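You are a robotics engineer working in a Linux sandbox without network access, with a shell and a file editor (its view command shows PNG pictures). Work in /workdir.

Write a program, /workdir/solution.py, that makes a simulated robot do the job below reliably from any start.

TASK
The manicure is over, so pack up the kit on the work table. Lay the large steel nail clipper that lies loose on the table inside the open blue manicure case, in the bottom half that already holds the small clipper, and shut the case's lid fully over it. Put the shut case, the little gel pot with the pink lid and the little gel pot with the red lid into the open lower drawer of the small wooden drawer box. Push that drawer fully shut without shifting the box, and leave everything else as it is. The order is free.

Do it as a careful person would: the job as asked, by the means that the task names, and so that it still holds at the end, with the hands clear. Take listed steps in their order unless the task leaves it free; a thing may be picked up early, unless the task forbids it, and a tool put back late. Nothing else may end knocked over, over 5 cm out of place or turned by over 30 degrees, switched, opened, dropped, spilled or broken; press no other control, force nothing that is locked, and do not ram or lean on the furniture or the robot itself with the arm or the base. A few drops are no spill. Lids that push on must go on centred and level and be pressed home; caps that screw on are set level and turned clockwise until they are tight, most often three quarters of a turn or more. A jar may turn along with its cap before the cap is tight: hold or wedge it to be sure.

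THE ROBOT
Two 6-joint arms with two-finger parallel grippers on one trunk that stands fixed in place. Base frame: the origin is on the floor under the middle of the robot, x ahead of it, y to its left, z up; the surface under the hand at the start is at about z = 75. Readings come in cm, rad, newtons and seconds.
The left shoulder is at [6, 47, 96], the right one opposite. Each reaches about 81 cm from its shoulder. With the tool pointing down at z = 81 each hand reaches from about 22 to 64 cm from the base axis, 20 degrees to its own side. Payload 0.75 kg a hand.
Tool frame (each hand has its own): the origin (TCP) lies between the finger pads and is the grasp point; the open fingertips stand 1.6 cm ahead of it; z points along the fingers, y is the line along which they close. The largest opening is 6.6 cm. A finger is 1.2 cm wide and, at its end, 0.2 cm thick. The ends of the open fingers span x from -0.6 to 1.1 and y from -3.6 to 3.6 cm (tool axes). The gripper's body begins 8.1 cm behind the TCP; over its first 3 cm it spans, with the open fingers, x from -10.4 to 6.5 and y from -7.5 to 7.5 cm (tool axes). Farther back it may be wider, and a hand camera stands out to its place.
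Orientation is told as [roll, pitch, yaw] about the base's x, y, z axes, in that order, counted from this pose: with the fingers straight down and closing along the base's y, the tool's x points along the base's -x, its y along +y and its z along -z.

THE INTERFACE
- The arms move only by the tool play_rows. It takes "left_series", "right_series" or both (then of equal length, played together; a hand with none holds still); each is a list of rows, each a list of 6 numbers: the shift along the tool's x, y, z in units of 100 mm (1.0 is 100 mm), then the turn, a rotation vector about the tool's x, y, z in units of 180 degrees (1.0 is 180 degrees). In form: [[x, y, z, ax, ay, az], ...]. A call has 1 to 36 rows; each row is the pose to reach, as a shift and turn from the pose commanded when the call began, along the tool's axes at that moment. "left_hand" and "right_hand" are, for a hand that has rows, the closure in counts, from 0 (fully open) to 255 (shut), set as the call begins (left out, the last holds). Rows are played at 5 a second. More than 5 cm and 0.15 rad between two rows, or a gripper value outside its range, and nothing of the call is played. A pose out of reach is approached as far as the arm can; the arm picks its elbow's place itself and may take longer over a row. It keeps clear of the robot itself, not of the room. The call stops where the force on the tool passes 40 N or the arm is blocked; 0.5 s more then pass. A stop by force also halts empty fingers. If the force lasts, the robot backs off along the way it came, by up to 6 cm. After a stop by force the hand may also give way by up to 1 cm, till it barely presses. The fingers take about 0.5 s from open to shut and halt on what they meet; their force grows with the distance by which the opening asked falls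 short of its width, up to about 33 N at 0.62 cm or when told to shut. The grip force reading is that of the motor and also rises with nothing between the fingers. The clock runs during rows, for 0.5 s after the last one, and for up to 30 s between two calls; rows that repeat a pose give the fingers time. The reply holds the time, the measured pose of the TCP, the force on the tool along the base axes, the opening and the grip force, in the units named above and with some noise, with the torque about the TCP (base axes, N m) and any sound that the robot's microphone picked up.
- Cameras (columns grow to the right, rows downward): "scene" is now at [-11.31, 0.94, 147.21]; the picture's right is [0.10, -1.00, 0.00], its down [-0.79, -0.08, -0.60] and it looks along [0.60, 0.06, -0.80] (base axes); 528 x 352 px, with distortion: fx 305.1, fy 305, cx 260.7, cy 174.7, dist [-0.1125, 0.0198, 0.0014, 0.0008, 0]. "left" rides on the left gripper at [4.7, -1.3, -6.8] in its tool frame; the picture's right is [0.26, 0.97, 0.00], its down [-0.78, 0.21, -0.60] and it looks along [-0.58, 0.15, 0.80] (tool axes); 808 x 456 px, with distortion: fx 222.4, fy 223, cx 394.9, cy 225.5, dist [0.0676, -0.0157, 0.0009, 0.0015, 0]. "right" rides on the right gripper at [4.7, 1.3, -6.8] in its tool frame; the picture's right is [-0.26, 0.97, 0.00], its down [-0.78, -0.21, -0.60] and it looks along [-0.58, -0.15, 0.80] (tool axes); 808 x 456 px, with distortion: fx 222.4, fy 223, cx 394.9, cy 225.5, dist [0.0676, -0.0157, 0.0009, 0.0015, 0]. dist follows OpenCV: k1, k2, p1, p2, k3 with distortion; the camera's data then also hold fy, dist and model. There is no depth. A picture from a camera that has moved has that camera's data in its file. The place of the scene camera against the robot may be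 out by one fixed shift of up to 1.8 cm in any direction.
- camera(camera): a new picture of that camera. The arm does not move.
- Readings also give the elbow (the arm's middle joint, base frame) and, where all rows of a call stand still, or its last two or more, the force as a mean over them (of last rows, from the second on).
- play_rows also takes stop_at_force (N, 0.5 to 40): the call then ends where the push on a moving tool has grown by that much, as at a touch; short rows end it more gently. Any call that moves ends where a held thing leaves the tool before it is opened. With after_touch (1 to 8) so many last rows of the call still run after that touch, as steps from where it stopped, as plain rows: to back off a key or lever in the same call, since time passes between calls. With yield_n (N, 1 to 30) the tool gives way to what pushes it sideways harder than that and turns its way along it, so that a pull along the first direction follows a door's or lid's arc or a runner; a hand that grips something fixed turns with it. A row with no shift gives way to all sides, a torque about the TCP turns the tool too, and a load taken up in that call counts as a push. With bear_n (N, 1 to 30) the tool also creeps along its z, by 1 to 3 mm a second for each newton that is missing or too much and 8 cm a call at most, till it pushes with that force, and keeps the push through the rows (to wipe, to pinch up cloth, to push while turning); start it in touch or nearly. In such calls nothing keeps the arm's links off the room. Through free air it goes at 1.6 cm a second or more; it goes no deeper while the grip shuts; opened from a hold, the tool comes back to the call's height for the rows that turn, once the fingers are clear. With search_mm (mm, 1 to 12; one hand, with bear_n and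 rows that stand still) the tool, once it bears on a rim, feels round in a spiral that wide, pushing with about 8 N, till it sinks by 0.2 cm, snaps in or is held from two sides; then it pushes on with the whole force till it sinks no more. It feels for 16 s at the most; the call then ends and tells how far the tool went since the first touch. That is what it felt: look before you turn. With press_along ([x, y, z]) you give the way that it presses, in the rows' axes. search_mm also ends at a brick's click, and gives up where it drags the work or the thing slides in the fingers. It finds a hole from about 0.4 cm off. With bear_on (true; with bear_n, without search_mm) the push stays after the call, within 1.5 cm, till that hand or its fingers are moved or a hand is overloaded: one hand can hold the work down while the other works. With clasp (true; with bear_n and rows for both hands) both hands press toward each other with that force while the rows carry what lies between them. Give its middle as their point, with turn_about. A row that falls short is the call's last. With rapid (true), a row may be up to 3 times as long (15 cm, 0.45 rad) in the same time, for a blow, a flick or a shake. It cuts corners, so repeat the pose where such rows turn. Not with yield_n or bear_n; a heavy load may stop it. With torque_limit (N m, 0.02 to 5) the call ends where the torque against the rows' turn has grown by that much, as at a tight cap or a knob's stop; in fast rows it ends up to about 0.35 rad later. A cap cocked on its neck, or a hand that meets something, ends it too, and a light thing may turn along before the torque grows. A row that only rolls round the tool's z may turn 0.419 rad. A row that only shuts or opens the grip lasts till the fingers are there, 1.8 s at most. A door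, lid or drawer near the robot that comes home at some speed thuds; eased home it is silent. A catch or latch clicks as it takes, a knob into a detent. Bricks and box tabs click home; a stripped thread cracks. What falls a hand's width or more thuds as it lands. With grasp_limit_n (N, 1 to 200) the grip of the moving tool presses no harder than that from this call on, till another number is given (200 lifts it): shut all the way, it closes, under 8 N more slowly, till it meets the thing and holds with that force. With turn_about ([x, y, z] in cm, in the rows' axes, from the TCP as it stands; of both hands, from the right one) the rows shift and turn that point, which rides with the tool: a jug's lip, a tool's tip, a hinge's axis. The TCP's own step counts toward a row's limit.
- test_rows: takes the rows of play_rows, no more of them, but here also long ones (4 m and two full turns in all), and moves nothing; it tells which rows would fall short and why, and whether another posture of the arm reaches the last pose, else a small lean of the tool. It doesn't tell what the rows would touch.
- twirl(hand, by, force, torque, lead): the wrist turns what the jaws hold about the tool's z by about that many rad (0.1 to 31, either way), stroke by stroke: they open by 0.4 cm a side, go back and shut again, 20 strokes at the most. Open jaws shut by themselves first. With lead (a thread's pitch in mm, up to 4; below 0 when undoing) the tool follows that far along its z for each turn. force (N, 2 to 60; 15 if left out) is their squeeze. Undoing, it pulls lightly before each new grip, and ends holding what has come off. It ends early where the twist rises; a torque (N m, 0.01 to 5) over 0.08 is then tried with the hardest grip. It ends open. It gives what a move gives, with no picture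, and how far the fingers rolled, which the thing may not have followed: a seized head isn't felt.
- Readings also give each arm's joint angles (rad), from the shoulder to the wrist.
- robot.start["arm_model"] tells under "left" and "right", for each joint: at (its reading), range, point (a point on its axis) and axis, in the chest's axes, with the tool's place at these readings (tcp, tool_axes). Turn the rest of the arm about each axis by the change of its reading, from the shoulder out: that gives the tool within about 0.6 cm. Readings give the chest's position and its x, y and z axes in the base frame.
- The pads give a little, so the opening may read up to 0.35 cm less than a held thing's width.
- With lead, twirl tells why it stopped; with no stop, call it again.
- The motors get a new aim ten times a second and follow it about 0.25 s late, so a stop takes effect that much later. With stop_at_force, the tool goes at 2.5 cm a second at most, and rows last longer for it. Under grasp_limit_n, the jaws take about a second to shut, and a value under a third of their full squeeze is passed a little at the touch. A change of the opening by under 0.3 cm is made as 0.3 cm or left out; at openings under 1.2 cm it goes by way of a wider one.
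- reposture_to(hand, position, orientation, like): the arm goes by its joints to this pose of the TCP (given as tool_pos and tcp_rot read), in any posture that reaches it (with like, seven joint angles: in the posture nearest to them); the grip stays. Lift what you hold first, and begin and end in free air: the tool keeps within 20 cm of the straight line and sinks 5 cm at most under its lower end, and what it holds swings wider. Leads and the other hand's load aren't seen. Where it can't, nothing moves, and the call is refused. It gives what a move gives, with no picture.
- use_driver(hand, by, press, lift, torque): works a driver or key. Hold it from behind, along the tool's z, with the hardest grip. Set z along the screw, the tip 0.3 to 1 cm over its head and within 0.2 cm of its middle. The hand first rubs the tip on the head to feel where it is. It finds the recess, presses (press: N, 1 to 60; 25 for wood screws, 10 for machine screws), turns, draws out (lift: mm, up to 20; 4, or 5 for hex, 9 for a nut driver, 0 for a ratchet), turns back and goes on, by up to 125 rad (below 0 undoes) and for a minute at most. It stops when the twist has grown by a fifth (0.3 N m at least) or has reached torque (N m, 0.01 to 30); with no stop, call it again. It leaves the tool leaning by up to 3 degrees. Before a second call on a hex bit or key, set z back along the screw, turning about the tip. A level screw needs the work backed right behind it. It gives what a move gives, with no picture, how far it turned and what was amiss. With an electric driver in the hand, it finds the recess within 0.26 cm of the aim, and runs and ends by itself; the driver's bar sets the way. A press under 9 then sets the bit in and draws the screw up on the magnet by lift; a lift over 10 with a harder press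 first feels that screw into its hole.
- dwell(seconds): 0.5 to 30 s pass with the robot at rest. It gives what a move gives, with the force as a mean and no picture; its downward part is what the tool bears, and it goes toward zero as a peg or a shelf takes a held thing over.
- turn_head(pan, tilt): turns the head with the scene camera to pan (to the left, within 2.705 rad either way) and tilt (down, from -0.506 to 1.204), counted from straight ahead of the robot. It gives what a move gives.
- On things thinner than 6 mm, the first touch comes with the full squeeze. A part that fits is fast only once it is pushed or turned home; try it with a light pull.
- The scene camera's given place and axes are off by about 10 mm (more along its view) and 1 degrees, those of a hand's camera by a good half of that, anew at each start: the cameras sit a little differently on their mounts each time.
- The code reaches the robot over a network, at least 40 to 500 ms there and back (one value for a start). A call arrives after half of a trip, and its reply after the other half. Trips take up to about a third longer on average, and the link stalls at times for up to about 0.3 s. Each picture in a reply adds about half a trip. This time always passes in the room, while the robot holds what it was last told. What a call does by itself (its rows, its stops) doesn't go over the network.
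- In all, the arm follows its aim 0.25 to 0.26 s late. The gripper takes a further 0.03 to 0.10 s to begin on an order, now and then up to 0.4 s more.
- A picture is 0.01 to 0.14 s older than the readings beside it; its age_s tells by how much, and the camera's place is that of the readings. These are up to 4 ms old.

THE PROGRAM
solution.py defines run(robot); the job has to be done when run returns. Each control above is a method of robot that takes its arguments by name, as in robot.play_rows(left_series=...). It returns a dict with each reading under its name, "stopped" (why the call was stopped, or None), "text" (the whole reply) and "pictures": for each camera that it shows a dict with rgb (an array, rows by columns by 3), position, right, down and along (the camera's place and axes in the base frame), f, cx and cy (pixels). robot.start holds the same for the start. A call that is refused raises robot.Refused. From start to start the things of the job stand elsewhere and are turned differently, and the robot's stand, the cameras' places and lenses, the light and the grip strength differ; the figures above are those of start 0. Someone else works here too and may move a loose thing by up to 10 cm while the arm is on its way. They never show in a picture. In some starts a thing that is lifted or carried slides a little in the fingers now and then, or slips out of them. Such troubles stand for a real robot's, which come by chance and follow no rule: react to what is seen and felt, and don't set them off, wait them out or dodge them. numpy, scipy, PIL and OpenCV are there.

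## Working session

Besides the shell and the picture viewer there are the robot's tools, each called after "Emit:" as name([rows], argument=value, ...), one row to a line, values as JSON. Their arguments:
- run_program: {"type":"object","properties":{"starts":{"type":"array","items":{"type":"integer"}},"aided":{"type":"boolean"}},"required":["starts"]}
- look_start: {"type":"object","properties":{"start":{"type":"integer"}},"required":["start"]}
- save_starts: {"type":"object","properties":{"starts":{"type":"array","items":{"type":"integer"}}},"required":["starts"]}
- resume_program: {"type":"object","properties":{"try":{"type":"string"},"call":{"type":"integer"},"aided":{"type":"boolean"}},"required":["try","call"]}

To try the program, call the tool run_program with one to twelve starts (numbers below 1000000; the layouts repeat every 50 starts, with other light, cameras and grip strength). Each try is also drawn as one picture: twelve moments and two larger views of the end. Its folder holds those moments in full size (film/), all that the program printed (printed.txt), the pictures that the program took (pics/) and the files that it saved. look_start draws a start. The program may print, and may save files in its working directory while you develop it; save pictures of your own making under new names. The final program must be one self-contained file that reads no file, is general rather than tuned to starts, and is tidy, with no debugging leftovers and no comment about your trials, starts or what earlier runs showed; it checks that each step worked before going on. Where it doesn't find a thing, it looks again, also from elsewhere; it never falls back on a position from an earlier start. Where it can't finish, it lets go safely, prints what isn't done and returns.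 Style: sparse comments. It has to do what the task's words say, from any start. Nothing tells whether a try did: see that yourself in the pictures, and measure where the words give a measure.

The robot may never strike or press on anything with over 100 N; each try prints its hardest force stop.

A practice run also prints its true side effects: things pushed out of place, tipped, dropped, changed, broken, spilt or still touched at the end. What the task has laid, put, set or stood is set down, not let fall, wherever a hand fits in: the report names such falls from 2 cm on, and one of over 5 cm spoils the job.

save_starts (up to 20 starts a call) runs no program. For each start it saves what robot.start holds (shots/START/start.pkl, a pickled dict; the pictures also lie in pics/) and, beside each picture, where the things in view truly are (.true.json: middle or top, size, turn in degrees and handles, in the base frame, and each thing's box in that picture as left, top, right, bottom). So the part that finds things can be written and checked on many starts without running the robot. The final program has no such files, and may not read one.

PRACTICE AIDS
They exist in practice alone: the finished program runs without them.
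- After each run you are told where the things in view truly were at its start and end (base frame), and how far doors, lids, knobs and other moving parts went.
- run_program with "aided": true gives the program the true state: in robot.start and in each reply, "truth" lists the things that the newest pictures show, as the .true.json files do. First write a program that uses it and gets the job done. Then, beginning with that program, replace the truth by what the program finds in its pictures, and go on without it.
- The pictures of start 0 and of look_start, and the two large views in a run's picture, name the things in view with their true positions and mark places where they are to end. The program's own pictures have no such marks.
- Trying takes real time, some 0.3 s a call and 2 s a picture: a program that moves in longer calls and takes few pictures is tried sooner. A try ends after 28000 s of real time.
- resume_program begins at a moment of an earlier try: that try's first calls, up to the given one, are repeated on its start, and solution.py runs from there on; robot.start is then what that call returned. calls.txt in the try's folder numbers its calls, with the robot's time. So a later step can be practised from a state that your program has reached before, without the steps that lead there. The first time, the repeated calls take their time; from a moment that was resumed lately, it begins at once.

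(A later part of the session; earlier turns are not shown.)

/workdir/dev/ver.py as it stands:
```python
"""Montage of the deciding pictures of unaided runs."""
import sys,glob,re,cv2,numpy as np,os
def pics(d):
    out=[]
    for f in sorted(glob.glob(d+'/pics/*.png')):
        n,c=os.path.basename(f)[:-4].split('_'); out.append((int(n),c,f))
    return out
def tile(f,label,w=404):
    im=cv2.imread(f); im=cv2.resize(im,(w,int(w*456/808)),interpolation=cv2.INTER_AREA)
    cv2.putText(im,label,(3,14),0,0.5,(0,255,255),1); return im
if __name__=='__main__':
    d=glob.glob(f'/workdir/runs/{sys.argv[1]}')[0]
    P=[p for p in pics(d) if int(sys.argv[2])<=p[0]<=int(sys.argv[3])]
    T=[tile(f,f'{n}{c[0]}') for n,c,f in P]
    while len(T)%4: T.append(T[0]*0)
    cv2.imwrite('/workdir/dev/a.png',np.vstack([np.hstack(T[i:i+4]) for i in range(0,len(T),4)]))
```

Emit:
run_program(starts=[80047,80000,80004,80008,80012,80017,80021,80025,80029,80035,80040,80044])

```text
start 80047: the program ran to its end; ended at 425 s after 207 calls; force stops 0; side effects: none; picture: runs/047_start80047/film.png
truly, at the start (base frame, cm): large nail clipper middle [29.3, -32.6, 75.1], turned -58.0 degrees; manicure case middle [51.4, -21.6, 75.7], turned 28.0 degrees; blue manicure case lid middle [49.5, -17.9, 79.1], turned to 92.3 degrees (shut 0.0, open 180.0); inside of the drawer box lower drawer top [44.8, 10.0, 76.6], turned -90.0 degrees; pink gel pot middle [37.0, 32.0, 76.0], turned -90.0 degrees; red gel pot middle [27.0, 30.0, 76.0], turned -90.0 degrees; drawer box lower drawer middle [44.5, 10.0, 77.8], slid to 14.0 (shut 0.0, open 14.5); drawer box upper drawer middle [58.5, 10.0, 84.4], slid to 0.0 (shut 0.0, open 14.5); small drawer box middle [61.0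, 10.0, 82.1], turned -90.0 degrees; pink gel pot lid middle [37.0, 32.0, 76.9], turned -90.0 degrees; red gel pot lid middle [27.0, 30.0, 76.9], turned -90.0 degrees; lid middle [54.5, 32.5, 79.8], turned -70.0 degrees; blue set small clipper elastic middle [49.6, -21.1, 75.7], slid to 0.24 (shut 0.0, open 0.6); silver ring middle [47.1, 33.1, 75.2], turned -90.0 degrees; blue set small nail clipper lever middle [49.9, -20.9, 75.8], turned to -0.0 degrees (shut 0.0, open 174.0); blue set small nail clipper jaw middle [49.9, -20.9, 75.7], turned to -0.0 degrees (shut 0.0, open 2.0)
truly, at the end (base frame, cm): drawer box lower drawer middle [58.5, 10.0, 77.8], slid to 0.0 (shut 0.0, open 14.5); gold ring middle [46.0, 35.7, 75.2], turned -90.0 degrees; silver ring middle [47.1, 33.1, 75.2], turned -90.0 degrees; gel brush middle [47.3, -50.1, 75.4], turned -86.0 degrees; lid middle [54.5, 32.5, 79.8], turned -70.0 degrees; soak bowl middle [52.5, 46.5, 78.4], turned -90.0 degrees; dial middle [56.0, -50.0, 79.8], turned to 0.0 degrees (shut 0.0, open 355.0); body butter jar middle [54.5, 32.5, 77.5], turned -70.0 degrees; blue gel pot lid middle [56.5, -39.9, 76.9], turned -76.0 degrees; kitchen timer middle [56.0, -50.0, 76.7], turned -90.0 degrees; blue gel pot middle [56.5, -39.9, 76.0], turned -76.0 degrees; practice nail on a white stand middle [40.0, -68.0, 76.6], turned -90.0 degrees; night light switch middle [33.5, -75.0, 81.4], turned to -10.0 degrees (shut -10.0, open 10.0); brush pot middle [59.5, -58.5, 79.9], turned -90.0 degrees; night light middle [33.2, -75.0, 77.3], turned -90.0 degrees; kettle switch middle [63.8, -46.8, 78.8], turned to 0.0 degrees (shut 0.0, open 14.0)
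truly, parts that move: blue manicure case lid turns from 0 (shut) to 180 (open) degrees: 92.3 at the start, -0 to 92.3 on the way, 1 at the end; drawer box lower drawer slides from 0 (shut) to 145 (open) mm: 140 at the start, 0 to 140 on the way, 0 at the end; drawer box upper drawer slides from 0 (shut) to 145 (open) mm: 0 at the start, 0 to 0 on the way, 0 at the end; blue set small clipper elastic slides from 0 (shut) to 6 (open) mm: 2.4 at the start, 2.4 to 2.4 on the way, 2.4 at the end; blue set small nail clipper lever turns from 0 (shut) to 174 (open) degrees: -0 at the start, -0 to -0 on the way, -0 at the end; blue set small nail clipper jaw turns from 0 (shut) to 2 (open) degrees: -0 at the start, -0 to -0 on the way, -0 at the end; blue set spare elastic slides from 0 (shut) to 6 (open) mm: -0 at the start, -0 to -0 on the way, -0 at the end; blue set large clipper elastic slides from 0 (shut) to 6 (open) mm: -0 at the start, -0 to 2.1 on the way, 2 at the end
Trying again: the left arm was stopped: stopped in row 7 (left hand): the held thing left the tool; the commanded pose is now the measured one.

start 80000: the program ran to its end; ended at 345 s after 190 calls; force stops 0; side effects: none; picture: runs/047_start80000/film.png
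truly, at the start (base frame, cm): manicure case middle [44.7, -34.9, 75.7], turned 39.0 degrees; blue manicure case lid middle [42.1, -31.6, 79.1], turned to 92.3 degrees (shut 0.0, open 180.0); inside of the drawer box lower drawer top [49.8, 10.0, 76.6], turned -90.0 degrees; pink gel pot middle [42.0, 32.0, 76.0], turned -90.0 degrees; red gel pot middle [32.0, 30.0, 76.0], turned -90.0 degrees; drawer box lower drawer middle [49.5, 10.0, 77.8], slid to 14.0 (shut 0.0, open 14.5); blue set spare elastic middle [43.6, -35.8, 75.5], slid to -0.0 (shut 0.0, open 0.6); drawer box upper drawer middle [63.5, 10.0, 84.4], slid to 0.0 (shut 0.0, open 14.5); blue set large clipper elastic middle [44.5, -36.8, 75.6], slid to -0.0 (shut 0.0, open 0.6); red gel pot lid middle [32.0, 30.0, 76.9], turned -90.0 degrees; blue set large nail clipper lever middle [54.0, -34.8, 75.4], turned to -0.0 degrees (shut 0.0, open 174.0); blue set large nail clipper jaw middle [54.1, -34.8, 75.3], turned to -0.0 degrees (shut 0.0, open 2.0); pink gel pot lid middle [42.0, 32.0, 76.9], turned -90.0 degrees; small drawer box middle [66.0, 10.0, 82.1], turned -90.0 degrees; blue gel pot lid middle [61.5, -39.9, 76.9], turned -76.0 degrees; silver ring middle [52.1, 33.1, 75.2], turned -90.0 degrees
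truly, at the end (base frame, cm): drawer box lower drawer middle [63.5, 10.0, 77.8], slid to 0.02 (shut 0.0, open 14.5); gold ring middle [51.0, 35.7, 75.2], turned -90.0 degrees; gel brush middle [52.3, -50.1, 75.4], turned -86.0 degrees; silver ring middle [52.1, 33.1, 75.2], turned -90.0 degrees; soak bowl middle [57.5, 46.5, 78.4], turned -90.0 degrees; lid middle [59.5, 32.5, 79.8], turned -70.0 degrees; dial middle [61.0, -50.0, 79.8], turned to 0.0 degrees (shut 0.0, open 355.0); practice nail on a white stand middle [45.0, -68.0, 76.6], turned -90.0 degrees; body butter jar middle [59.5, 32.5, 77.5], turned -70.0 degrees; blue gel pot lid middle [61.5, -39.9, 76.9], turned -76.0 degrees; night light switch middle [38.5, -75.0, 81.4], turned to -10.0 degrees (shut -10.0, open 10.0); kitchen timer middle [61.0, -50.0, 76.7], turned -90.0 degrees; blue gel pot middle [61.5, -39.9, 76.0], turned -76.0 degrees; night light middle [38.2, -75.0, 77.3], turned -90.0 degrees; practice nail on a black stand middle [45.0, -73.0, 76.6], turned -90.0 degrees; trinket dish middle [56.0, -66.5, 76.2], turned -90.0 degrees
truly, parts that move: blue manicure case lid turns from 0 (shut) to 180 (open) degrees: 92.3 at the start, -0 to 93.3 on the way, 1 at the end; drawer box lower drawer slides from 0 (shut) to 145 (open) mm: 140 at the start, 0.2 to 140 on the way, 0.2 at the end; blue set spare elastic slides from 0 (shut) to 6 (open) mm: -0 at the start, -0 to -0 on the way, -0 at the end; drawer box upper drawer slides from 0 (shut) to 145 (open) mm: 0 at the start, 0 to 0 on the way, 0 at the end; blue set large clipper elastic slides from 0 (shut) to 6 (open) mm: -0 at the start, -0 to 2 on the way, 1.3 at the end; blue set large nail clipper lever turns from 0 (shut)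 to 174 (open) degrees: -0 at the start, -0 to -0 on the way, -0 at the end; blue set large nail clipper jaw turns from 0 (shut) to 2 (open) degrees: -0 at the start, -0 to -0 on the way, -0 at the end; dial turns from 0 (shut) to 355 (open) degrees: 0 at the start, 0 to 0 on the way, 0 at the end
Trying again: the right arm was stopped: stopped in row 9 (right hand): the held thing left the tool; the commanded pose is now the measured one.

start 80004: the program ran to its end; ended at 285 s after 150 calls; force stops 0; side effects: none; picture: runs/047_start80004/film.png
truly, at the start (base frame, cm): manicure case middle [27.2, -3.6, 75.7], turned 170.0 degrees; blue manicure case lid middle [26.5, -7.7, 79.1], turned to 92.3 degrees (shut 0.0, open 180.0); inside of the drawer box lower drawer top [44.8, 20.0, 76.6], turned -90.0 degrees; pink gel pot middle [37.0, 42.0, 76.0], turned -90.0 degrees; red gel pot middle [27.0, 40.0, 76.0], turned -90.0 degrees; drawer box lower drawer middle [44.5, 20.0, 77.8], slid to 14.0 (shut 0.0, open 14.5); blue set tweezers elastic middle [26.8, -7.5, 78.8], slid to -0.0 (shut 0.0, open 0.6); blue set file elastic middle [26.8, -7.4, 77.5], slid to -0.0 (shut 0.0, open 0.6); blue set small nail clipper lever middle [28.0, -5.1, 75.8], turned to -0.0 degrees (shut 0.0, open 174.0); blue case clasp button middle [27.8, -0.5, 76.2], slid to -0.0 (shut 0.0, open 0.2); blue set small clipper elastic middle [28.4, -5.2, 75.7], slid to 0.24 (shut 0.0, open 0.6); blue set small nail clipper jaw middle [28.1, -5.1, 75.7], turned to -0.0 degrees (shut 0.0, open 2.0); blue set large clipper elastic middle [28.9, -2.5, 75.6], slid to -0.0 (shut 0.0, open 0.6); blue set spare elastic middle [28.7, -3.9, 75.5], slid to -0.0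 (shut 0.0, open 0.6); small nail clipper middle [28.6, -5.2, 75.5], turned 170.0 degrees; drawer box upper drawer middle [58.5, 20.0, 84.4], slid to 0.0 (shut 0.0, open 14.5)
truly, at the end (base frame, cm): drawer box lower drawer middle [58.5, 20.0, 77.8], slid to 0.01 (shut 0.0, open 14.5); gel brush middle [47.3, -40.1, 75.4], turned -86.0 degrees; night light switch middle [33.6, -65.0, 81.4], turned to -10.0 degrees (shut -10.0, open 10.0); gold ring middle [46.0, 45.7, 75.2], turned -90.0 degrees; silver ring middle [47.1, 43.1, 75.2], turned -90.0 degrees; practice nail on a white stand middle [40.0, -58.0, 76.6], turned -90.0 degrees; lid middle [54.5, 42.5, 79.8], turned -70.0 degrees; night light middle [33.2, -65.0, 77.3], turned -90.0 degrees; dial middle [56.0, -40.0, 79.8], turned to 0.0 degrees (shut 0.0, open 355.0); practice nail on a black stand middle [40.0, -63.0, 76.6], turned -90.0 degrees; body butter jar middle [54.5, 42.5, 77.5], turned -70.0 degrees; kitchen timer middle [56.0, -40.0, 76.7], turned -90.0 degrees; trinket dish middle [51.0, -56.5, 76.2], turned -90.0 degrees; lid middle [51.0, -70.0, 96.0], turned -90.0 degrees; soak bowl middle [52.5, 56.5, 78.4], turned -90.0 degrees; blue gel pot lid middle [56.5, -29.9, 76.9], turned -76.0 degrees
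truly, parts that move: blue manicure case lid turns from 0 (shut) to 180 (open) degrees: 92.3 at the start, 0.5 to 93.5 on the way, 1 at the end; drawer box lower drawer slides from 0 (shut) to 145 (open) mm: 140 at the start, 0.1 to 140 on the way, 0.1 at the end; blue set tweezers elastic slides from 0 (shut) to 6 (open) mm: -0 at the start, -0 to -0 on the way, -0 at the end; blue set file elastic slides from 0 (shut) to 6 (open) mm: -0 at the start, -0 to -0 on the way, -0 at the end; blue set small nail clipper lever turns from 0 (shut) to 174 (open) degrees: -0 at the start, -0 to -0 on the way, -0 at the end; blue case clasp button slides from 0 (shut) to 2 (open) mm: -0 at the start, -0 to -0 on the way, -0 at the end; blue set small clipper elastic slides from 0 (shut) to 6 (open) mm: 2.4 at the start, 2.4 to 2.4 on the way, 2.4 at the end; blue set small nail clipper jaw turns from 0 (shut) to 2 (open) degrees: -0 at the start, -0 to -0 on the way, -0 at the end

start 80008: the program ran to its end; ended at 305 s after 182 calls; force stops 0; side effects: none; picture: runs/047_start80008/film.png
truly, at the start (base frame, cm): manicure case middle [38.9, -14.5, 75.7], turned 74.0 degrees; blue manicure case lid middle [34.9, -13.3, 79.1], turned to 92.3 degrees (shut 0.0, open 180.0); inside of the drawer box lower drawer top [49.8, 20.0, 76.6], turned -90.0 degrees; pink gel pot middle [42.0, 42.0, 76.0], turned -90.0 degrees; red gel pot middle [32.0, 40.0, 76.0], turned -90.0 degrees; drawer box lower drawer middle [49.5, 20.0, 77.8], slid to 14.0 (shut 0.0, open 14.5); blue set small nail clipper lever middle [37.4, -15.1, 75.8], turned to -0.0 degrees (shut 0.0, open 174.0); red gel pot lid middle [32.0, 40.0, 76.9], turned -90.0 degrees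; blue set small nail clipper jaw middle [37.3, -15.2, 75.7], turned to -0.0 degrees (shut 0.0, open 2.0); blue set small clipper elastic middle [37.2, -15.5, 75.7], slid to 0.24 (shut 0.0, open 0.6); small nail clipper middle [37.2, -15.6, 75.5], turned 74.0 degrees; blue set spare elastic middle [38.5, -15.9, 75.5], slid to -0.0 (shut 0.0, open 0.6); blue case clasp button middle [42.0, -15.4, 76.2], slid to -0.0 (shut 0.0, open 0.2); blue set large clipper elastic middle [39.8, -16.3, 75.6], slid to -0.0 (shut 0.0, open 0.6); pink gel pot lid middle [42.0, 42.0, 76.9], turned -90.0 degrees; drawer box upper drawer middle [63.5, 20.0, 84.4], slid to 0.0 (shut 0.0, open 14.5)
truly, at the end (base frame, cm): drawer box lower drawer middle [63.6, 20.0, 77.8], slid to 0.0 (shut 0.0, open 14.5); practice nail on a white stand middle [45.0, -58.0, 76.6], turned -90.0 degrees; night light middle [38.2, -65.0, 77.3], turned -90.0 degrees; gel brush middle [52.3, -40.0, 75.4], turned -86.0 degrees; gold ring middle [51.0, 45.7, 75.2], turned -90.0 degrees; silver ring middle [52.1, 43.1, 75.2], turned -90.0 degrees; practice nail on a black stand middle [45.0, -63.0, 76.6], turned -90.0 degrees; dial middle [61.0, -40.0, 79.8], turned to 0.0 degrees (shut 0.0, open 355.0); lid middle [59.5, 42.5, 79.8], turned -70.0 degrees; trinket dish middle [56.0, -56.5, 76.2], turned -90.0 degrees; practice nail on a green stand middle [45.0, -68.0, 76.6], turned -90.0 degrees; kitchen timer middle [61.0, -40.0, 76.7], turned -90.0 degrees; body butter jar middle [59.5, 42.5, 77.5], turned -70.0 degrees; blue gel pot lid middle [61.5, -29.9, 76.9], turned -76.0 degrees; brush pot middle [64.5, -48.5, 79.9], turned -90.0 degrees; soak bowl middle [57.5, 56.5, 78.4], turned -90.0 degrees
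truly, parts that move: blue manicure case lid turns from 0 (shut) to 180 (open) degrees: 92.3 at the start, -0 to 95.8 on the way, 1 at the end; drawer box lower drawer slides from 0 (shut) to 145 (open) mm: 140 at the start, -0 to 140 on the way, 0 at the end; blue set small nail clipper lever turns from 0 (shut) to 174 (open) degrees: -0 at the start, -0 to -0 on the way, -0 at the end; blue set small nail clipper jaw turns from 0 (shut) to 2 (open) degrees: -0 at the start, -0 to -0 on the way, -0 at the end; blue set small clipper elastic slides from 0 (shut) to 6 (open) mm: 2.4 at the start, 2.4 to 2.4 on the way, 2.4 at the end; blue set spare elastic slides from 0 (shut) to 6 (open) mm: -0 at the start, -0 to -0 on the way, -0 at the end; blue case clasp button slides from 0 (shut) to 2 (open) mm: -0 at the start, -0 to -0 on the way, -0 at the end; blue set large clipper elastic slides from 0 (shut) to 6 (open) mm: -0 at the start, -0 to 2.1 on the way, 2 at the end

start 80012: the program ran to its end; ended at 288 s after 170 calls; force stops 0; side effects: none; picture: runs/047_start80012/film.png
truly, at the start (base frame, cm): large nail clipper middle [34.5, -29.7, 75.1], turned -99.0 degrees; manicure case middle [51.6, -9.8, 75.7], turned 37.0 degrees; blue manicure case lid middle [49.1, -6.5, 79.1], turned to 92.3 degrees (shut 0.0, open 180.0); inside of the drawer box lower drawer top [49.8, 15.0, 76.6], turned -90.0 degrees; pink gel pot middle [42.0, 37.0, 76.0], turned -90.0 degrees; red gel pot middle [32.0, 35.0, 76.0], turned -90.0 degrees; drawer box lower drawer middle [49.5, 15.0, 77.8], slid to 14.0 (shut 0.0, open 14.5); red gel pot lid middle [32.0, 35.0, 76.9], turned -90.0 degrees; blue set large clipper elastic middle [51.3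, -11.8, 75.6], slid to -0.0 (shut 0.0, open 0.6); pink gel pot lid middle [42.0, 37.0, 76.9], turned -90.0 degrees; blue set large nail clipper lever middle [34.4, -30.3, 75.4], turned to -0.0 degrees (shut 0.0, open 174.0); blue set large nail clipper jaw middle [34.4, -30.2, 75.3], turned to -0.0 degrees (shut 0.0, open 2.0); drawer box upper drawer middle [63.5, 15.0, 84.4], slid to 0.0 (shut 0.0, open 14.5); lid middle [59.5, 37.5, 79.8], turned -70.0 degrees; silver ring middle [52.1, 38.1, 75.2], turned -90.0 degrees; gold ring middle [51.0, 40.7, 75.2], turned -90.0 degrees
truly, at the end (base frame, cm): drawer box lower drawer middle [63.5, 15.0, 77.8], slid to 0.0 (shut 0.0, open 14.5); gold ring middle [51.0, 40.7, 75.2], turned -90.0 degrees; gel brush middle [52.3, -45.0, 75.4], turned -86.0 degrees; silver ring middle [52.1, 38.1, 75.2], turned -90.0 degrees; night light switch middle [38.6, -70.0, 81.4], turned to -10.0 degrees (shut -10.0, open 10.0); practice nail on a white stand middle [45.0, -63.0, 76.6], turned -90.0 degrees; lid middle [59.5, 37.5, 79.8], turned -70.0 degrees; night light middle [38.2, -70.0, 77.3], turned -90.0 degrees; dial middle [61.0, -45.0, 79.8], turned to 0.0 degrees (shut 0.0, open 355.0); body butter jar middle [59.5, 37.5, 77.5], turned -70.0 degrees; soak bowl middle [57.5, 51.5, 78.4], turned -90.0 degrees; practice nail on a black stand middle [45.0, -68.0, 76.6], turned -90.0 degrees; kitchen timer middle [61.0, -45.0, 76.7], turned -90.0 degrees; blue gel pot lid middle [61.5, -34.9, 76.9], turned -76.0 degrees; blue gel pot middle [61.5, -34.9, 76.0], turned -76.0 degrees; trinket dish middle [56.0, -61.5, 76.2], turned -90.0 degrees
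truly, parts that move: blue manicure case lid turns from 0 (shut) to 180 (open) degrees: 92.3 at the start, -0 to 94 on the way, 1 at the end; drawer box lower drawer slides from 0 (shut) to 145 (open) mm: 140 at the start, 0 to 140.1 on the way, 0 at the end; blue set large clipper elastic slides from 0 (shut) to 6 (open) mm: -0 at the start, -0 to 2.1 on the way, 2 at the end; blue set large nail clipper lever turns from 0 (shut) to 174 (open) degrees: -0 at the start, -0 to -0 on the way, -0 at the end; blue set large nail clipper jaw turns from 0 (shut) to 2 (open) degrees: -0 at the start, -0 to -0 on the way, -0 at the end; drawer box upper drawer slides from 0 (shut) to 145 (open) mm: 0 at the start, 0 to 0 on the way, 0 at the end; night light switch turns from -10 (shut) to 10 (open) degrees: -10 at the start, -10 to -10 on the way, -10 at the end; blue case clasp button slides from 0 (shut) to 2 (open) mm: -0 at the start, -0 to -0 on the way, -0 at the end

start 80017: the program ran to its end; ended at 324 s after 183 calls; force stops 0; side effects: none; picture: runs/047_start80017/film.png
truly, at the start (base frame, cm): large nail clipper middle [30.5, -42.1, 75.1], turned -39.0 degrees; manicure case middle [30.8, -18.1, 75.7], turned 164.0 degrees; blue manicure case lid middle [29.6, -22.1, 79.1], turned to 92.3 degrees (shut 0.0, open 180.0); inside of the drawer box lower drawer top [39.8, 15.0, 76.6], turned -90.0 degrees; pink gel pot middle [32.0, 37.0, 76.0], turned -90.0 degrees; red gel pot middle [22.0, 35.0, 76.0], turned -90.0 degrees; drawer box lower drawer middle [39.5, 15.0, 77.8], slid to 14.0 (shut 0.0, open 14.5); blue set tweezers elastic middle [29.9, -21.9, 78.8], slid to -0.0 (shut 0.0, open 0.6); blue set file elastic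 middle [29.9, -21.8, 77.5], slid to -0.0 (shut 0.0, open 0.6); blue case clasp button middle [31.6, -15.0, 76.2], slid to -0.0 (shut 0.0, open 0.2); blue set large clipper elastic middle [32.5, -17.2, 75.6], slid to -0.0 (shut 0.0, open 0.6); blue set small nail clipper lever middle [31.4, -19.6, 75.8], turned to -0.0 degrees (shut 0.0, open 174.0); blue set small nail clipper jaw middle [31.4, -19.7, 75.7], turned to -0.0 degrees (shut 0.0, open 2.0); blue set small clipper elastic middle [31.8, -19.8, 75.7], slid to 0.24 (shut 0.0, open 0.6); blue set spare elastic middle [32.1, -18.5, 75.5], slid to -0.0 (shut 0.0, open 0.6); small nail clipper middle [31.9, -19.8, 75.5], turned 164.0 degrees
truly, at the end (base frame, cm): drawer box lower drawer middle [53.5, 15.0, 77.8], slid to 0.0 (shut 0.0, open 14.5); gold ring middle [41.0, 40.7, 75.2], turned -90.0 degrees; silver ring middle [42.1, 38.1, 75.2], turned -90.0 degrees; gel brush middle [42.3, -45.1, 75.4], turned -86.0 degrees; lid middle [49.5, 37.5, 79.8], turned -70.0 degrees; dial middle [51.0, -45.0, 79.8], turned to 0.0 degrees (shut 0.0, open 355.0); body butter jar middle [49.5, 37.5, 77.5], turned -70.0 degrees; soak bowl middle [47.5, 51.5, 78.4], turned -90.0 degrees; kitchen timer middle [51.0, -45.0, 76.7], turned -90.0 degrees; blue gel pot lid middle [51.5, -34.9, 76.9], turned -76.0 degrees; practice nail on a white stand middle [35.0, -63.0, 76.6], turned -90.0 degrees; blue gel pot middle [51.5, -34.9, 76.0], turned -76.0 degrees; night light switch middle [28.6, -70.0, 81.4], turned to -10.0 degrees (shut -10.0, open 10.0); brush pot middle [54.5, -53.5, 79.9], turned -90.0 degrees; trinket dish middle [46.0, -61.5, 76.2], turned -90.0 degrees; night light middle [28.2, -70.0, 77.3], turned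 -90.0 degrees
truly, parts that move: blue manicure case lid turns from 0 (shut) to 180 (open) degrees: 92.3 at the start, -0 to 93.5 on the way, 1 at the end; drawer box lower drawer slides from 0 (shut) to 145 (open) mm: 140 at the start, -0 to 140 on the way, 0 at the end; blue set tweezers elastic slides from 0 (shut) to 6 (open) mm: -0 at the start, -0 to -0 on the way, -0 at the end; blue set file elastic slides from 0 (shut) to 6 (open) mm: -0 at the start, -0 to -0 on the way, -0 at the end; blue case clasp button slides from 0 (shut) to 2 (open) mm: -0 at the start, -0 to -0 on the way, -0 at the end; blue set large clipper elastic slides from 0 (shut) to 6 (open) mm: -0 at the start, -0 to 2 on the way, 1.3 at the end; blue set small nail clipper lever turns from 0 (shut) to 174 (open) degrees: -0 at the start, -0 to -0 on the way, -0 at the end; blue set small nail clipper jaw turns from 0 (shut) to 2 (open) degrees: -0 at the start, -0 to -0 on the way, -0 at the end

start 80021: the program ran to its end; ended at 291 s after 174 calls; force stops 0; side effects: none; picture: runs/047_start80021/film.png
truly, at the start (base frame, cm): large nail clipper middle [45.1, -32.2, 75.1], turned 173.0 degrees; manicure case middle [28.9, -29.6, 75.7], turned -111.0 degrees; blue manicure case lid middle [32.8, -31.1, 79.1], turned to 92.3 degrees (shut 0.0, open 180.0); inside of the drawer box lower drawer top [44.8, 10.0, 76.6], turned -90.0 degrees; pink gel pot middle [37.0, 32.0, 76.0], turned -90.0 degrees; red gel pot middle [27.0, 30.0, 76.0], turned -90.0 degrees; drawer box lower drawer middle [44.5, 10.0, 77.8], slid to 14.0 (shut 0.0, open 14.5); blue set pusher elastic middle [32.8, -30.9, 81.0], slid to -0.0 (shut 0.0, open 0.6); blue set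 ear pick elastic middle [32.7, -30.8, 79.9], slid to -0.0 (shut 0.0, open 0.6); blue set tweezers elastic middle [32.6, -30.8, 78.8], slid to -0.0 (shut 0.0, open 0.6); blue set file elastic middle [32.5, -30.8, 77.5], slid to -0.0 (shut 0.0, open 0.6); blue set small clipper elastic middle [30.6, -28.7, 75.7], slid to 0.24 (shut 0.0, open 0.6); blue set small nail clipper lever middle [30.5, -29.1, 75.8], turned to -0.0 degrees (shut 0.0, open 174.0); blue set small nail clipper jaw middle [30.5, -29.0, 75.7], turned to -0.0 degrees (shut 0.0, open 2.0); small nail clipper middle [30.7, -28.5, 75.5], turned -111.0 degrees; blue set spare elastic middle [29.4, -28.2, 75.5], slid to -0.0 (shut 0.0, open 0.6)
truly, at the end (base frame, cm): drawer box lower drawer middle [58.5, 10.0, 77.8], slid to 0.01 (shut 0.0, open 14.5); gold ring middle [46.0, 35.7, 75.2], turned -90.0 degrees; gel brush middle [47.3, -50.1, 75.4], turned -86.0 degrees; silver ring middle [47.1, 33.1, 75.2], turned -90.0 degrees; lid middle [54.5, 32.5, 79.8], turned -70.0 degrees; soak bowl middle [52.5, 46.5, 78.4], turned -90.0 degrees; dial middle [56.0, -50.0, 79.8], turned to 0.0 degrees (shut 0.0, open 355.0); body butter jar middle [54.5, 32.5, 77.5], turned -70.0 degrees; blue gel pot lid middle [56.5, -39.9, 76.9], turned -76.0 degrees; kitchen timer middle [56.0, -50.0, 76.7], turned -90.0 degrees; blue gel pot middle [56.5, -39.9, 76.0], turned -76.0 degrees; practice nail on a white stand middle [40.0, -68.0, 76.6], turned -90.0 degrees; night light switch middle [33.5, -75.0, 81.4], turned to -10.0 degrees (shut -10.0, open 10.0); night light middle [33.2, -75.0, 77.3], turned -90.0 degrees; brush pot middle [59.5, -58.5, 79.9], turned -90.0 degrees; trinket dish middle [51.0, -66.5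, 76.2], turned -90.0 degrees
truly, parts that move: blue manicure case lid turns from 0 (shut) to 180 (open) degrees: 92.3 at the start, -0 to 94.5 on the way, 1 at the end; drawer box lower drawer slides from 0 (shut) to 145 (open) mm: 140 at the start, 0.1 to 140 on the way, 0.1 at the end; blue set pusher elastic slides from 0 (shut) to 6 (open) mm: -0 at the start, -0 to -0 on the way, -0 at the end; blue set ear pick elastic slides from 0 (shut) to 6 (open) mm: -0 at the start, -0 to -0 on the way, -0 at the end; blue set tweezers elastic slides from 0 (shut) to 6 (open) mm: -0 at the start, -0 to -0 on the way, -0 at the end; blue set file elastic slides from 0 (shut) to 6 (open) mm: -0 at the start, -0 to -0 on the way, -0 at the end; blue set small clipper elastic slides from 0 (shut) to 6 (open) mm: 2.4 at the start, 2.4 to 2.4 on the way, 2.4 at the end; blue set small nail clipper lever turns from 0 (shut) to 174 (open) degrees: -0 at the start, -0 to -0 on the way, -0 at the end

start 80025: the program ran to its end; ended at 344 s after 183 calls; force stops 0; side effects: none; picture: runs/047_start80025/film.png
truly, at the start (base frame, cm): large nail clipper middle [37.6, -31.1, 75.1], turned -61.0 degrees; manicure case middle [33.7, -21.0, 75.7], turned -87.0 degrees; blue manicure case lid middle [37.8, -20.7, 79.1], turned to 92.3 degrees (shut 0.0, open 180.0); inside of the drawer box lower drawer top [54.8, 15.0, 76.6], turned -90.0 degrees; pink gel pot middle [47.0, 37.0, 76.0], turned -90.0 degrees; red gel pot middle [37.0, 35.0, 76.0], turned -90.0 degrees; drawer box lower drawer middle [54.5, 15.0, 77.8], slid to 14.0 (shut 0.0, open 14.5); blue set tweezers elastic middle [37.6, -20.6, 78.8], slid to -0.0 (shut 0.0, open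 0.6); blue set file elastic middle [37.4, -20.6, 77.5], slid to -0.0 (shut 0.0, open 0.6); blue set small nail clipper lever middle [34.9, -19.9, 75.8], turned to -0.0 degrees (shut 0.0, open 174.0); blue set small nail clipper jaw middle [34.9, -19.8, 75.7], turned to -0.0 degrees (shut 0.0, open 2.0); blue set small clipper elastic middle [34.9, -19.5, 75.7], slid to 0.24 (shut 0.0, open 0.6); small nail clipper middle [34.9, -19.3, 75.5], turned -87.0 degrees; blue set spare elastic middle [33.6, -19.5, 75.5], slid to -0.0 (shut 0.0, open 0.6); blue set large clipper elastic middle [32.2, -19.6, 75.6], slid to -0.0 (shut 0.0, open 0.6); blue case clasp button middle [30.5, -21.1, 76.2], slid to -0.0 (shut 0.0, open 0.2)
truly, at the end (base frame, cm): drawer box lower drawer middle [68.5, 15.0, 77.8], slid to 0.0 (shut 0.0, open 14.5); gel brush middle [57.3, -45.1, 75.4], turned -86.0 degrees; gold ring middle [56.0, 40.7, 75.2], turned -90.0 degrees; silver ring middle [57.1, 38.1, 75.2], turned -90.0 degrees; practice nail on a white stand middle [50.0, -63.0, 76.6], turned -90.0 degrees; night light middle [43.2, -70.0, 77.3], turned -90.0 degrees; lid middle [64.5, 37.5, 79.8], turned -70.0 degrees; dial middle [66.0, -45.0, 79.8], turned to 0.0 degrees (shut 0.0, open 355.0); body butter jar middle [64.5, 37.5, 77.5], turned -70.0 degrees; soak bowl middle [62.5, 51.5, 78.4], turned -90.0 degrees; kitchen timer middle [66.0, -45.0, 76.7], turned -90.0 degrees; blue gel pot lid middle [66.5, -34.9, 76.9], turned -76.0 degrees; trinket dish middle [61.0, -61.5, 76.2], turned -90.0 degrees; practice nail on a green stand middle [50.0, -73.0, 76.6], turned -90.0 degrees; blue gel pot middle [66.5, -34.9, 76.0], turned -76.0 degrees
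truly, parts that move: blue manicure case lid turns from 0 (shut) to 180 (open) degrees: 92.3 at the start, -0 to 93 on the way, 1 at the end; drawer box lower drawer slides from 0 (shut) to 145 (open) mm: 140 at the start, -0 to 140 on the way, 0 at the end; blue set tweezers elastic slides from 0 (shut) to 6 (open) mm: -0 at the start, -0 to -0 on the way, -0 at the end; blue set file elastic slides from 0 (shut) to 6 (open) mm: -0 at the start, -0 to -0 on the way, -0 at the end; blue set small nail clipper lever turns from 0 (shut) to 174 (open) degrees: -0 at the start, -0 to -0 on the way, -0 at the end; blue set small nail clipper jaw turns from 0 (shut) to 2 (open) degrees: -0 at the start, -0 to -0 on the way, -0 at the end; blue set small clipper elastic slides from 0 (shut) to 6 (open) mm: 2.4 at the start, 2.4 to 2.4 on the way, 2.4 at the end; blue set spare elastic slides from 0 (shut) to 6 (open) mm: -0 at the start, -0 to -0 on the way, -0 at the end

start 80029: the program ran to its end; ended at 371 s after 175 calls; force stops 0; side effects: none; picture: runs/047_start80029/film.png
truly, at the start (base frame, cm): large nail clipper middle [43.4, -30.0, 75.1], turned -106.0 degrees; manicure case middle [36.0, -14.4, 75.7], turned 135.0 degrees; blue manicure case lid middle [33.1, -17.3, 79.1], turned to 92.3 degrees (shut 0.0, open 180.0); inside of the drawer box lower drawer top [44.8, 20.0, 76.6], turned -90.0 degrees; pink gel pot middle [37.0, 42.0, 76.0], turned -90.0 degrees; red gel pot middle [27.0, 40.0, 76.0], turned -90.0 degrees; drawer box lower drawer middle [44.5, 20.0, 77.8], slid to 14.0 (shut 0.0, open 14.5); blue case clasp button middle [38.3, -12.2, 76.2], slid to -0.0 (shut 0.0, open 0.2); blue set small nail clipper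 lever middle [35.8, -16.1, 75.8], turned to -0.0 degrees (shut 0.0, open 174.0); blue set large clipper elastic middle [38.0, -14.5, 75.6], slid to -0.0 (shut 0.0, open 0.6); blue set small nail clipper jaw middle [35.9, -16.1, 75.7], turned to -0.0 degrees (shut 0.0, open 2.0); blue set small clipper elastic middle [36.1, -16.4, 75.7], slid to 0.24 (shut 0.0, open 0.6); blue set spare elastic middle [37.0, -15.4, 75.5], slid to -0.0 (shut 0.0, open 0.6); small nail clipper middle [36.2, -16.5, 75.5], turned 135.0 degrees; red gel pot lid middle [27.0, 40.0, 76.9], turned -90.0 degrees; drawer box upper drawer middle [58.5, 20.0, 84.4], slid to 0.0 (shut 0.0, open 14.5)
truly, at the end (base frame, cm): drawer box lower drawer middle [58.5, 20.0, 77.8], slid to 0.0 (shut 0.0, open 14.5); night light switch middle [33.6, -65.0, 81.4], turned to -10.0 degrees (shut -10.0, open 10.0); gel brush middle [47.3, -40.1, 75.4], turned -86.0 degrees; practice nail on a white stand middle [40.0, -58.0, 76.6], turned -90.0 degrees; gold ring middle [46.0, 45.7, 75.2], turned -90.0 degrees; silver ring middle [47.1, 43.1, 75.2], turned -90.0 degrees; night light middle [33.2, -65.0, 77.3], turned -90.0 degrees; lid middle [54.5, 42.5, 79.8], turned -70.0 degrees; dial middle [56.0, -40.0, 79.8], turned to 0.0 degrees (shut 0.0, open 355.0); practice nail on a black stand middle [40.0, -63.0, 76.6], turned -90.0 degrees; body butter jar middle [54.5, 42.5, 77.5], turned -70.0 degrees; kitchen timer middle [56.0, -40.0, 76.7], turned -90.0 degrees; trinket dish middle [51.0, -56.5, 76.2], turned -90.0 degrees; lid middle [51.0, -70.0, 96.0], turned -90.0 degrees; practice nail on a green stand middle [40.0, -68.0, 76.6], turned -90.0 degrees; brush pot middle [59.5, -48.5, 79.9], turned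 -90.0 degrees
truly, parts that move: blue manicure case lid turns from 0 (shut) to 180 (open) degrees: 92.3 at the start, -0 to 94.1 on the way, 1 at the end; drawer box lower drawer slides from 0 (shut) to 145 (open) mm: 140 at the start, -0 to 140 on the way, 0 at the end; blue case clasp button slides from 0 (shut) to 2 (open) mm: -0 at the start, -0 to -0 on the way, -0 at the end; blue set small nail clipper lever turns from 0 (shut) to 174 (open) degrees: -0 at the start, -0 to -0 on the way, -0 at the end; blue set large clipper elastic slides from 0 (shut) to 6 (open) mm: -0 at the start, -0 to 2.1 on the way, 2 at the end; blue set small nail clipper jaw turns from 0 (shut) to 2 (open) degrees: -0 at the start, -0 to -0 on the way, -0 at the end; blue set small clipper elastic slides from 0 (shut) to 6 (open) mm: 2.4 at the start, 2.4 to 2.4 on the way, 2.4 at the end; blue set spare elastic slides from 0 (shut) to 6 (open) mm: -0 at the start, -0 to -0 on the way, -0 at the end

start 80035: the program ran to its end; ended at 332 s after 186 calls; force stops 0; side effects: none; picture: runs/047_start80035/film.png
truly, at the start (base frame, cm): large nail clipper middle [45.4, -25.9, 75.1], turned -143.0 degrees; manicure case middle [49.9, -9.9, 75.7], turned 169.0 degrees; blue manicure case lid middle [49.1, -14.0, 79.1], turned to 92.3 degrees (shut 0.0, open 180.0); inside of the drawer box lower drawer top [44.8, 20.0, 76.6], turned -90.0 degrees; pink gel pot middle [37.0, 42.0, 76.0], turned -90.0 degrees; red gel pot middle [27.0, 40.0, 76.0], turned -90.0 degrees; drawer box lower drawer middle [44.5, 20.0, 77.8], slid to 14.0 (shut 0.0, open 14.5); pink gel pot lid middle [37.0, 42.0, 76.9], turned -90.0 degrees; red gel pot lid middle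 [27.0, 40.0, 76.9], turned -90.0 degrees; drawer box upper drawer middle [58.5, 20.0, 84.4], slid to 0.0 (shut 0.0, open 14.5); silver ring middle [47.1, 43.1, 75.2], turned -90.0 degrees; lid middle [54.5, 42.5, 79.8], turned -70.0 degrees; gold ring middle [46.0, 45.7, 75.2], turned -90.0 degrees; body butter jar middle [54.5, 42.5, 77.5], turned -70.0 degrees; small drawer box middle [61.0, 20.0, 82.1], turned -90.0 degrees; blue set file elastic middle [49.4, -13.7, 77.5], slid to -0.0 (shut 0.0, open 0.6)
truly, at the end (base frame, cm): drawer box lower drawer middle [58.5, 20.0, 77.8], slid to 0.0 (shut 0.0, open 14.5); gel brush middle [47.3, -40.0, 75.4], turned -86.0 degrees; gold ring middle [46.0, 45.7, 75.2], turned -90.0 degrees; silver ring middle [47.1, 43.1, 75.2], turned -90.0 degrees; night light switch middle [33.6, -65.0, 81.4], turned to -10.0 degrees (shut -10.0, open 10.0); practice nail on a white stand middle [40.0, -58.0, 76.6], turned -90.0 degrees; lid middle [54.5, 42.5, 79.8], turned -70.0 degrees; night light middle [33.2, -65.0, 77.3], turned -90.0 degrees; dial middle [56.0, -40.0, 79.8], turned to 0.0 degrees (shut 0.0, open 355.0); practice nail on a black stand middle [40.0, -63.0, 76.6], turned -90.0 degrees; body butter jar middle [54.5, 42.5, 77.5], turned -70.0 degrees; kitchen timer middle [56.0, -40.0, 76.7], turned -90.0 degrees; trinket dish middle [51.0, -56.5, 76.2], turned -90.0 degrees; lid middle [51.0, -70.0, 96.0], turned -90.0 degrees; soak bowl middle [52.5, 56.5, 78.4], turned -90.0 degrees; blue gel pot lid middle [56.5, -29.9, 76.9], turned -76.0 degrees
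truly, parts that move: blue manicure case lid turns from 0 (shut) to 180 (open) degrees: 92.3 at the start, -0 to 93.3 on the way, 1 at the end; drawer box lower drawer slides from 0 (shut) to 145 (open) mm: 140 at the start, -0 to 140 on the way, 0 at the end; drawer box upper drawer slides from 0 (shut) to 145 (open) mm: 0 at the start, 0 to 0 on the way, 0 at the end; blue set file elastic slides from 0 (shut) to 6 (open) mm: -0 at the start, -0 to -0 on the way, -0 at the end; blue case clasp button slides from 0 (shut) to 2 (open) mm: -0 at the start, -0 to -0 on the way, -0 at the end; blue set small nail clipper lever turns from 0 (shut) to 174 (open) degrees: -0 at the start, -0 to -0 on the way, -0 at the end; blue set small nail clipper jaw turns from 0 (shut) to 2 (open) degrees: -0 at the start, -0 to -0 on the way, -0 at the end; blue set small clipper elastic slides from 0 (shut) to 6 (open) mm: 2.4 at the start, 2.4 to 2.4 on the way, 2.4 at the end

start 80040: the program ran to its end; ended at 289 s after 157 calls; force stops 0; side effects: none; picture: runs/047_start80040/film.png
truly, at the start (base frame, cm): large nail clipper middle [42.9, -41.7, 75.1], turned -170.0 degrees; manicure case middle [37.8, -8.5, 75.7], turned -60.0 degrees; blue manicure case lid middle [41.4, -6.4, 79.1], turned to 92.3 degrees (shut 0.0, open 180.0); inside of the drawer box lower drawer top [49.8, 15.0, 76.6], turned -90.0 degrees; pink gel pot middle [42.0, 37.0, 76.0], turned -90.0 degrees; red gel pot middle [32.0, 35.0, 76.0], turned -90.0 degrees; drawer box lower drawer middle [49.5, 15.0, 77.8], slid to 14.0 (shut 0.0, open 14.5); blue set ear pick elastic middle [41.2, -6.3, 79.9], slid to -0.0 (shut 0.0, open 0.6); blue set tweezers elastic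 middle [41.1, -6.3, 78.8], slid to -0.0 (shut 0.0, open 0.6); blue set file elastic middle [41.0, -6.4, 77.5], slid to -0.0 (shut 0.0, open 0.6); blue case clasp button middle [35.0, -10.1, 76.2], slid to -0.0 (shut 0.0, open 0.2); blue set small nail clipper lever middle [38.4, -6.9, 75.8], turned to -0.0 degrees (shut 0.0, open 174.0); blue set small nail clipper jaw middle [38.4, -6.9, 75.7], turned to -0.0 degrees (shut 0.0, open 2.0); blue set small clipper elastic middle [38.2, -6.6, 75.7], slid to 0.24 (shut 0.0, open 0.6); blue set large clipper elastic middle [35.9, -7.9, 75.6], slid to -0.0 (shut 0.0, open 0.6); blue set spare elastic middle [37.1, -7.2, 75.5], slid to -0.0 (shut 0.0, open 0.6)
truly, at the end (base frame, cm): drawer box lower drawer middle [63.5, 15.0, 77.8], slid to 0.0 (shut 0.0, open 14.5); gel brush middle [52.3, -45.1, 75.4], turned -86.0 degrees; gold ring middle [51.0, 40.7, 75.2], turned -90.0 degrees; silver ring middle [52.1, 38.1, 75.2], turned -90.0 degrees; practice nail on a white stand middle [45.0, -63.0, 76.6], turned -90.0 degrees; lid middle [59.5, 37.5, 79.8], turned -70.0 degrees; night light middle [38.2, -70.0, 77.3], turned -90.0 degrees; dial middle [61.0, -45.0, 79.8], turned to 0.0 degrees (shut 0.0, open 355.0); body butter jar middle [59.5, 37.5, 77.5], turned -70.0 degrees; soak bowl middle [57.5, 51.5, 78.4], turned -90.0 degrees; practice nail on a black stand middle [45.0, -68.0, 76.6], turned -90.0 degrees; kitchen timer middle [61.0, -45.0, 76.7], turned -90.0 degrees; blue gel pot lid middle [61.5, -34.9, 76.9], turned -76.0 degrees; blue gel pot middle [61.5, -34.9, 76.0], turned -76.0 degrees; trinket dish middle [56.0, -61.5, 76.2], turned -90.0 degrees; brush pot middle [64.5, -53.5, 79.9], turned -90.0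 degrees
truly, parts that move: blue manicure case lid turns from 0 (shut) to 180 (open) degrees: 92.3 at the start, -0 to 94.1 on the way, 1 at the end; drawer box lower drawer slides from 0 (shut) to 145 (open) mm: 140 at the start, -0 to 140 on the way, 0 at the end; blue set ear pick elastic slides from 0 (shut) to 6 (open) mm: -0 at the start, -0 to -0 on the way, -0 at the end; blue set tweezers elastic slides from 0 (shut) to 6 (open) mm: -0 at the start, -0 to -0 on the way, -0 at the end; blue set file elastic slides from 0 (shut) to 6 (open) mm: -0 at the start, -0 to -0 on the way, -0 at the end; blue case clasp button slides from 0 (shut) to 2 (open) mm: -0 at the start, -0 to -0 on the way, -0 at the end; blue set small nail clipper lever turns from 0 (shut) to 174 (open) degrees: -0 at the start, -0 to -0 on the way, -0 at the end; blue set small nail clipper jaw turns from 0 (shut) to 2 (open) degrees: -0 at the start, -0 to -0 on the way, -0 at the end

start 80044: the program ran to its end; ended at 314 s after 174 calls; force stops 0; side effects: none; picture: runs/047_start80044/film.png
truly, at the start (base frame, cm): manicure case middle [40.2, -12.7, 75.7], turned 15.0 degrees; blue manicure case lid middle [39.1, -8.7, 79.1], turned to 92.3 degrees (shut 0.0, open 180.0); inside of the drawer box lower drawer top [59.8, 20.0, 76.6], turned -90.0 degrees; pink gel pot middle [52.0, 42.0, 76.0], turned -90.0 degrees; red gel pot middle [42.0, 40.0, 76.0], turned -90.0 degrees; drawer box lower drawer middle [59.5, 20.0, 77.8], slid to 14.0 (shut 0.0, open 14.5); blue set small nail clipper lever middle [38.9, -11.7, 75.8], turned to -0.0 degrees (shut 0.0, open 174.0); blue set small clipper elastic middle [38.5, -11.8, 75.7], slid to 0.24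 (shut 0.0, open 0.6); blue set small nail clipper jaw middle [38.8, -11.7, 75.7], turned to -0.0 degrees (shut 0.0, open 2.0); blue set spare elastic middle [38.8, -13.1, 75.5], slid to -0.0 (shut 0.0, open 0.6); blue set large clipper elastic middle [39.2, -14.5, 75.6], slid to -0.0 (shut 0.0, open 0.6); blue case clasp button middle [41.0, -15.8, 76.2], slid to -0.0 (shut 0.0, open 0.2); red gel pot lid middle [42.0, 40.0, 76.9], turned -90.0 degrees; pink gel pot lid middle [52.0, 42.0, 76.9], turned -90.0 degrees; drawer box upper drawer middle [73.5, 20.0, 84.4], slid to 0.0 (shut 0.0, open 14.5); silver ring middle [62.1, 43.1, 75.2], turned -90.0 degrees
truly, at the end (base frame, cm): drawer box lower drawer middle [73.5, 20.0, 77.8], slid to 0.02 (shut 0.0, open 14.5); night light middle [48.2, -65.0, 77.3], turned -90.0 degrees; practice nail on a white stand middle [55.0, -58.0, 76.6], turned -90.0 degrees; gel brush middle [62.3, -40.1, 75.4], turned -86.0 degrees; practice nail on a black stand middle [55.0, -63.0, 76.6], turned -90.0 degrees; gold ring middle [61.0, 45.7, 75.2], turned -90.0 degrees; silver ring middle [62.1, 43.1, 75.2], turned -90.0 degrees; practice nail on a green stand middle [55.0, -68.0, 76.6], turned -90.0 degrees
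truly, parts that move: blue manicure case lid turns from 0 (shut) to 180 (open) degrees: 92.3 at the start, -0 to 96.7 on the way, 1 at the end; drawer box lower drawer slides from 0 (shut) to 145 (open) mm: 140 at the start, 0.2 to 140 on the way, 0.2 at the end; blue set small nail clipper lever turns from 0 (shut) to 174 (open) degrees: -0 at the start, -0 to -0 on the way, -0 at the end; blue set small clipper elastic slides from 0 (shut) to 6 (open) mm: 2.4 at the start, 2.4 to 2.4 on the way, 2.4 at the end; blue set small nail clipper jaw turns from 0 (shut) to 2 (open) degrees: -0 at the start, -0 to -0 on the way, -0 at the end; blue set spare elastic slides from 0 (shut) to 6 (open) mm: -0 at the start, -0 to -0 on the way, -0 at the end; blue set large clipper elastic slides from 0 (shut) to 6 (open) mm: -0 at the start, -0 to 2.1 on the way, 2 at the end; blue case clasp button slides from 0 (shut) to 2 (open) mm: -0 at the start, -0 to -0 on the way, -0 at the end
```

```bash
cd /workdir; cmp solution.py dev/final_b.py && echo same; wc solution.py; cd dev; cat ver2.py; python3 ver2.py 047; ls -la a.png b.png
```

```text
same
  2091  12309 101084 solution.py
import sys,glob,cv2,numpy as np,json
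from ver import pics,tile
rows=[]
ds=sorted(glob.glob(f'/workdir/runs/{sys.argv[1]}_*'))
def crop(f,label,box):
    im=cv2.imread(f)[box[1]:box[3],box[0]:box[2]]
    im=np.clip((im/255.)**0.75*255,0,255).astype(np.uint8)
    im=cv2.resize(im,(int(im.shape[1]*200/im.shape[0]),200),interpolation=cv2.INTER_AREA)
    cv2.putText(im,label,(3,14),0,0.5,(0,255,255),1); return im
def share(f,lo,hi):
    h=cv2.cvtColor(cv2.imread(f),cv2.COLOR_BGR2HSV); return cv2.inRange(h,lo,hi).mean()
for d in ds:
    P=pics(d); s=d.split('start')[1]
    R=[p for p in P if p[1]=='right']; L=[p for p in P if p[1]=='left']
    gaps=[i for i in range(1,len(R)) if R[i][0]-R[i-1][0]>=19]
    k=gaps[0]+1
    gl=[i for i in range(1,len(L)) if L[i][0]-L[i-1][0]<=8]
    j=gl[-1]+1
    rows.append(np.hstack([crop(R[k][2],f'{s} {R[k][0]}R',(230,0,560,280)),crop(R[k+1][2],f'{R[k+1][0]}R',(230,0,560,280)),
       crop(L[j][2],f'{L[j][0]}L',(180,0,620,260)),crop(L[-1][2],f'{L[-1][0]}L',(150,0,650,300))]))
if len(rows)%2: rows.append(rows[0]*0)
h=len(rows)//2
cv2.imwrite('/workdir/dev/a.png',np.vstack(rows[:h])); cv2.imwrite('/workdir/dev/b.png',np.vstack(rows[h:]))
-rw-r--r-- 1 agent agent 1871185 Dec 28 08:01 a.png
-rw-r--r-- 1 agent agent 1889058 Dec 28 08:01 b.png
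```

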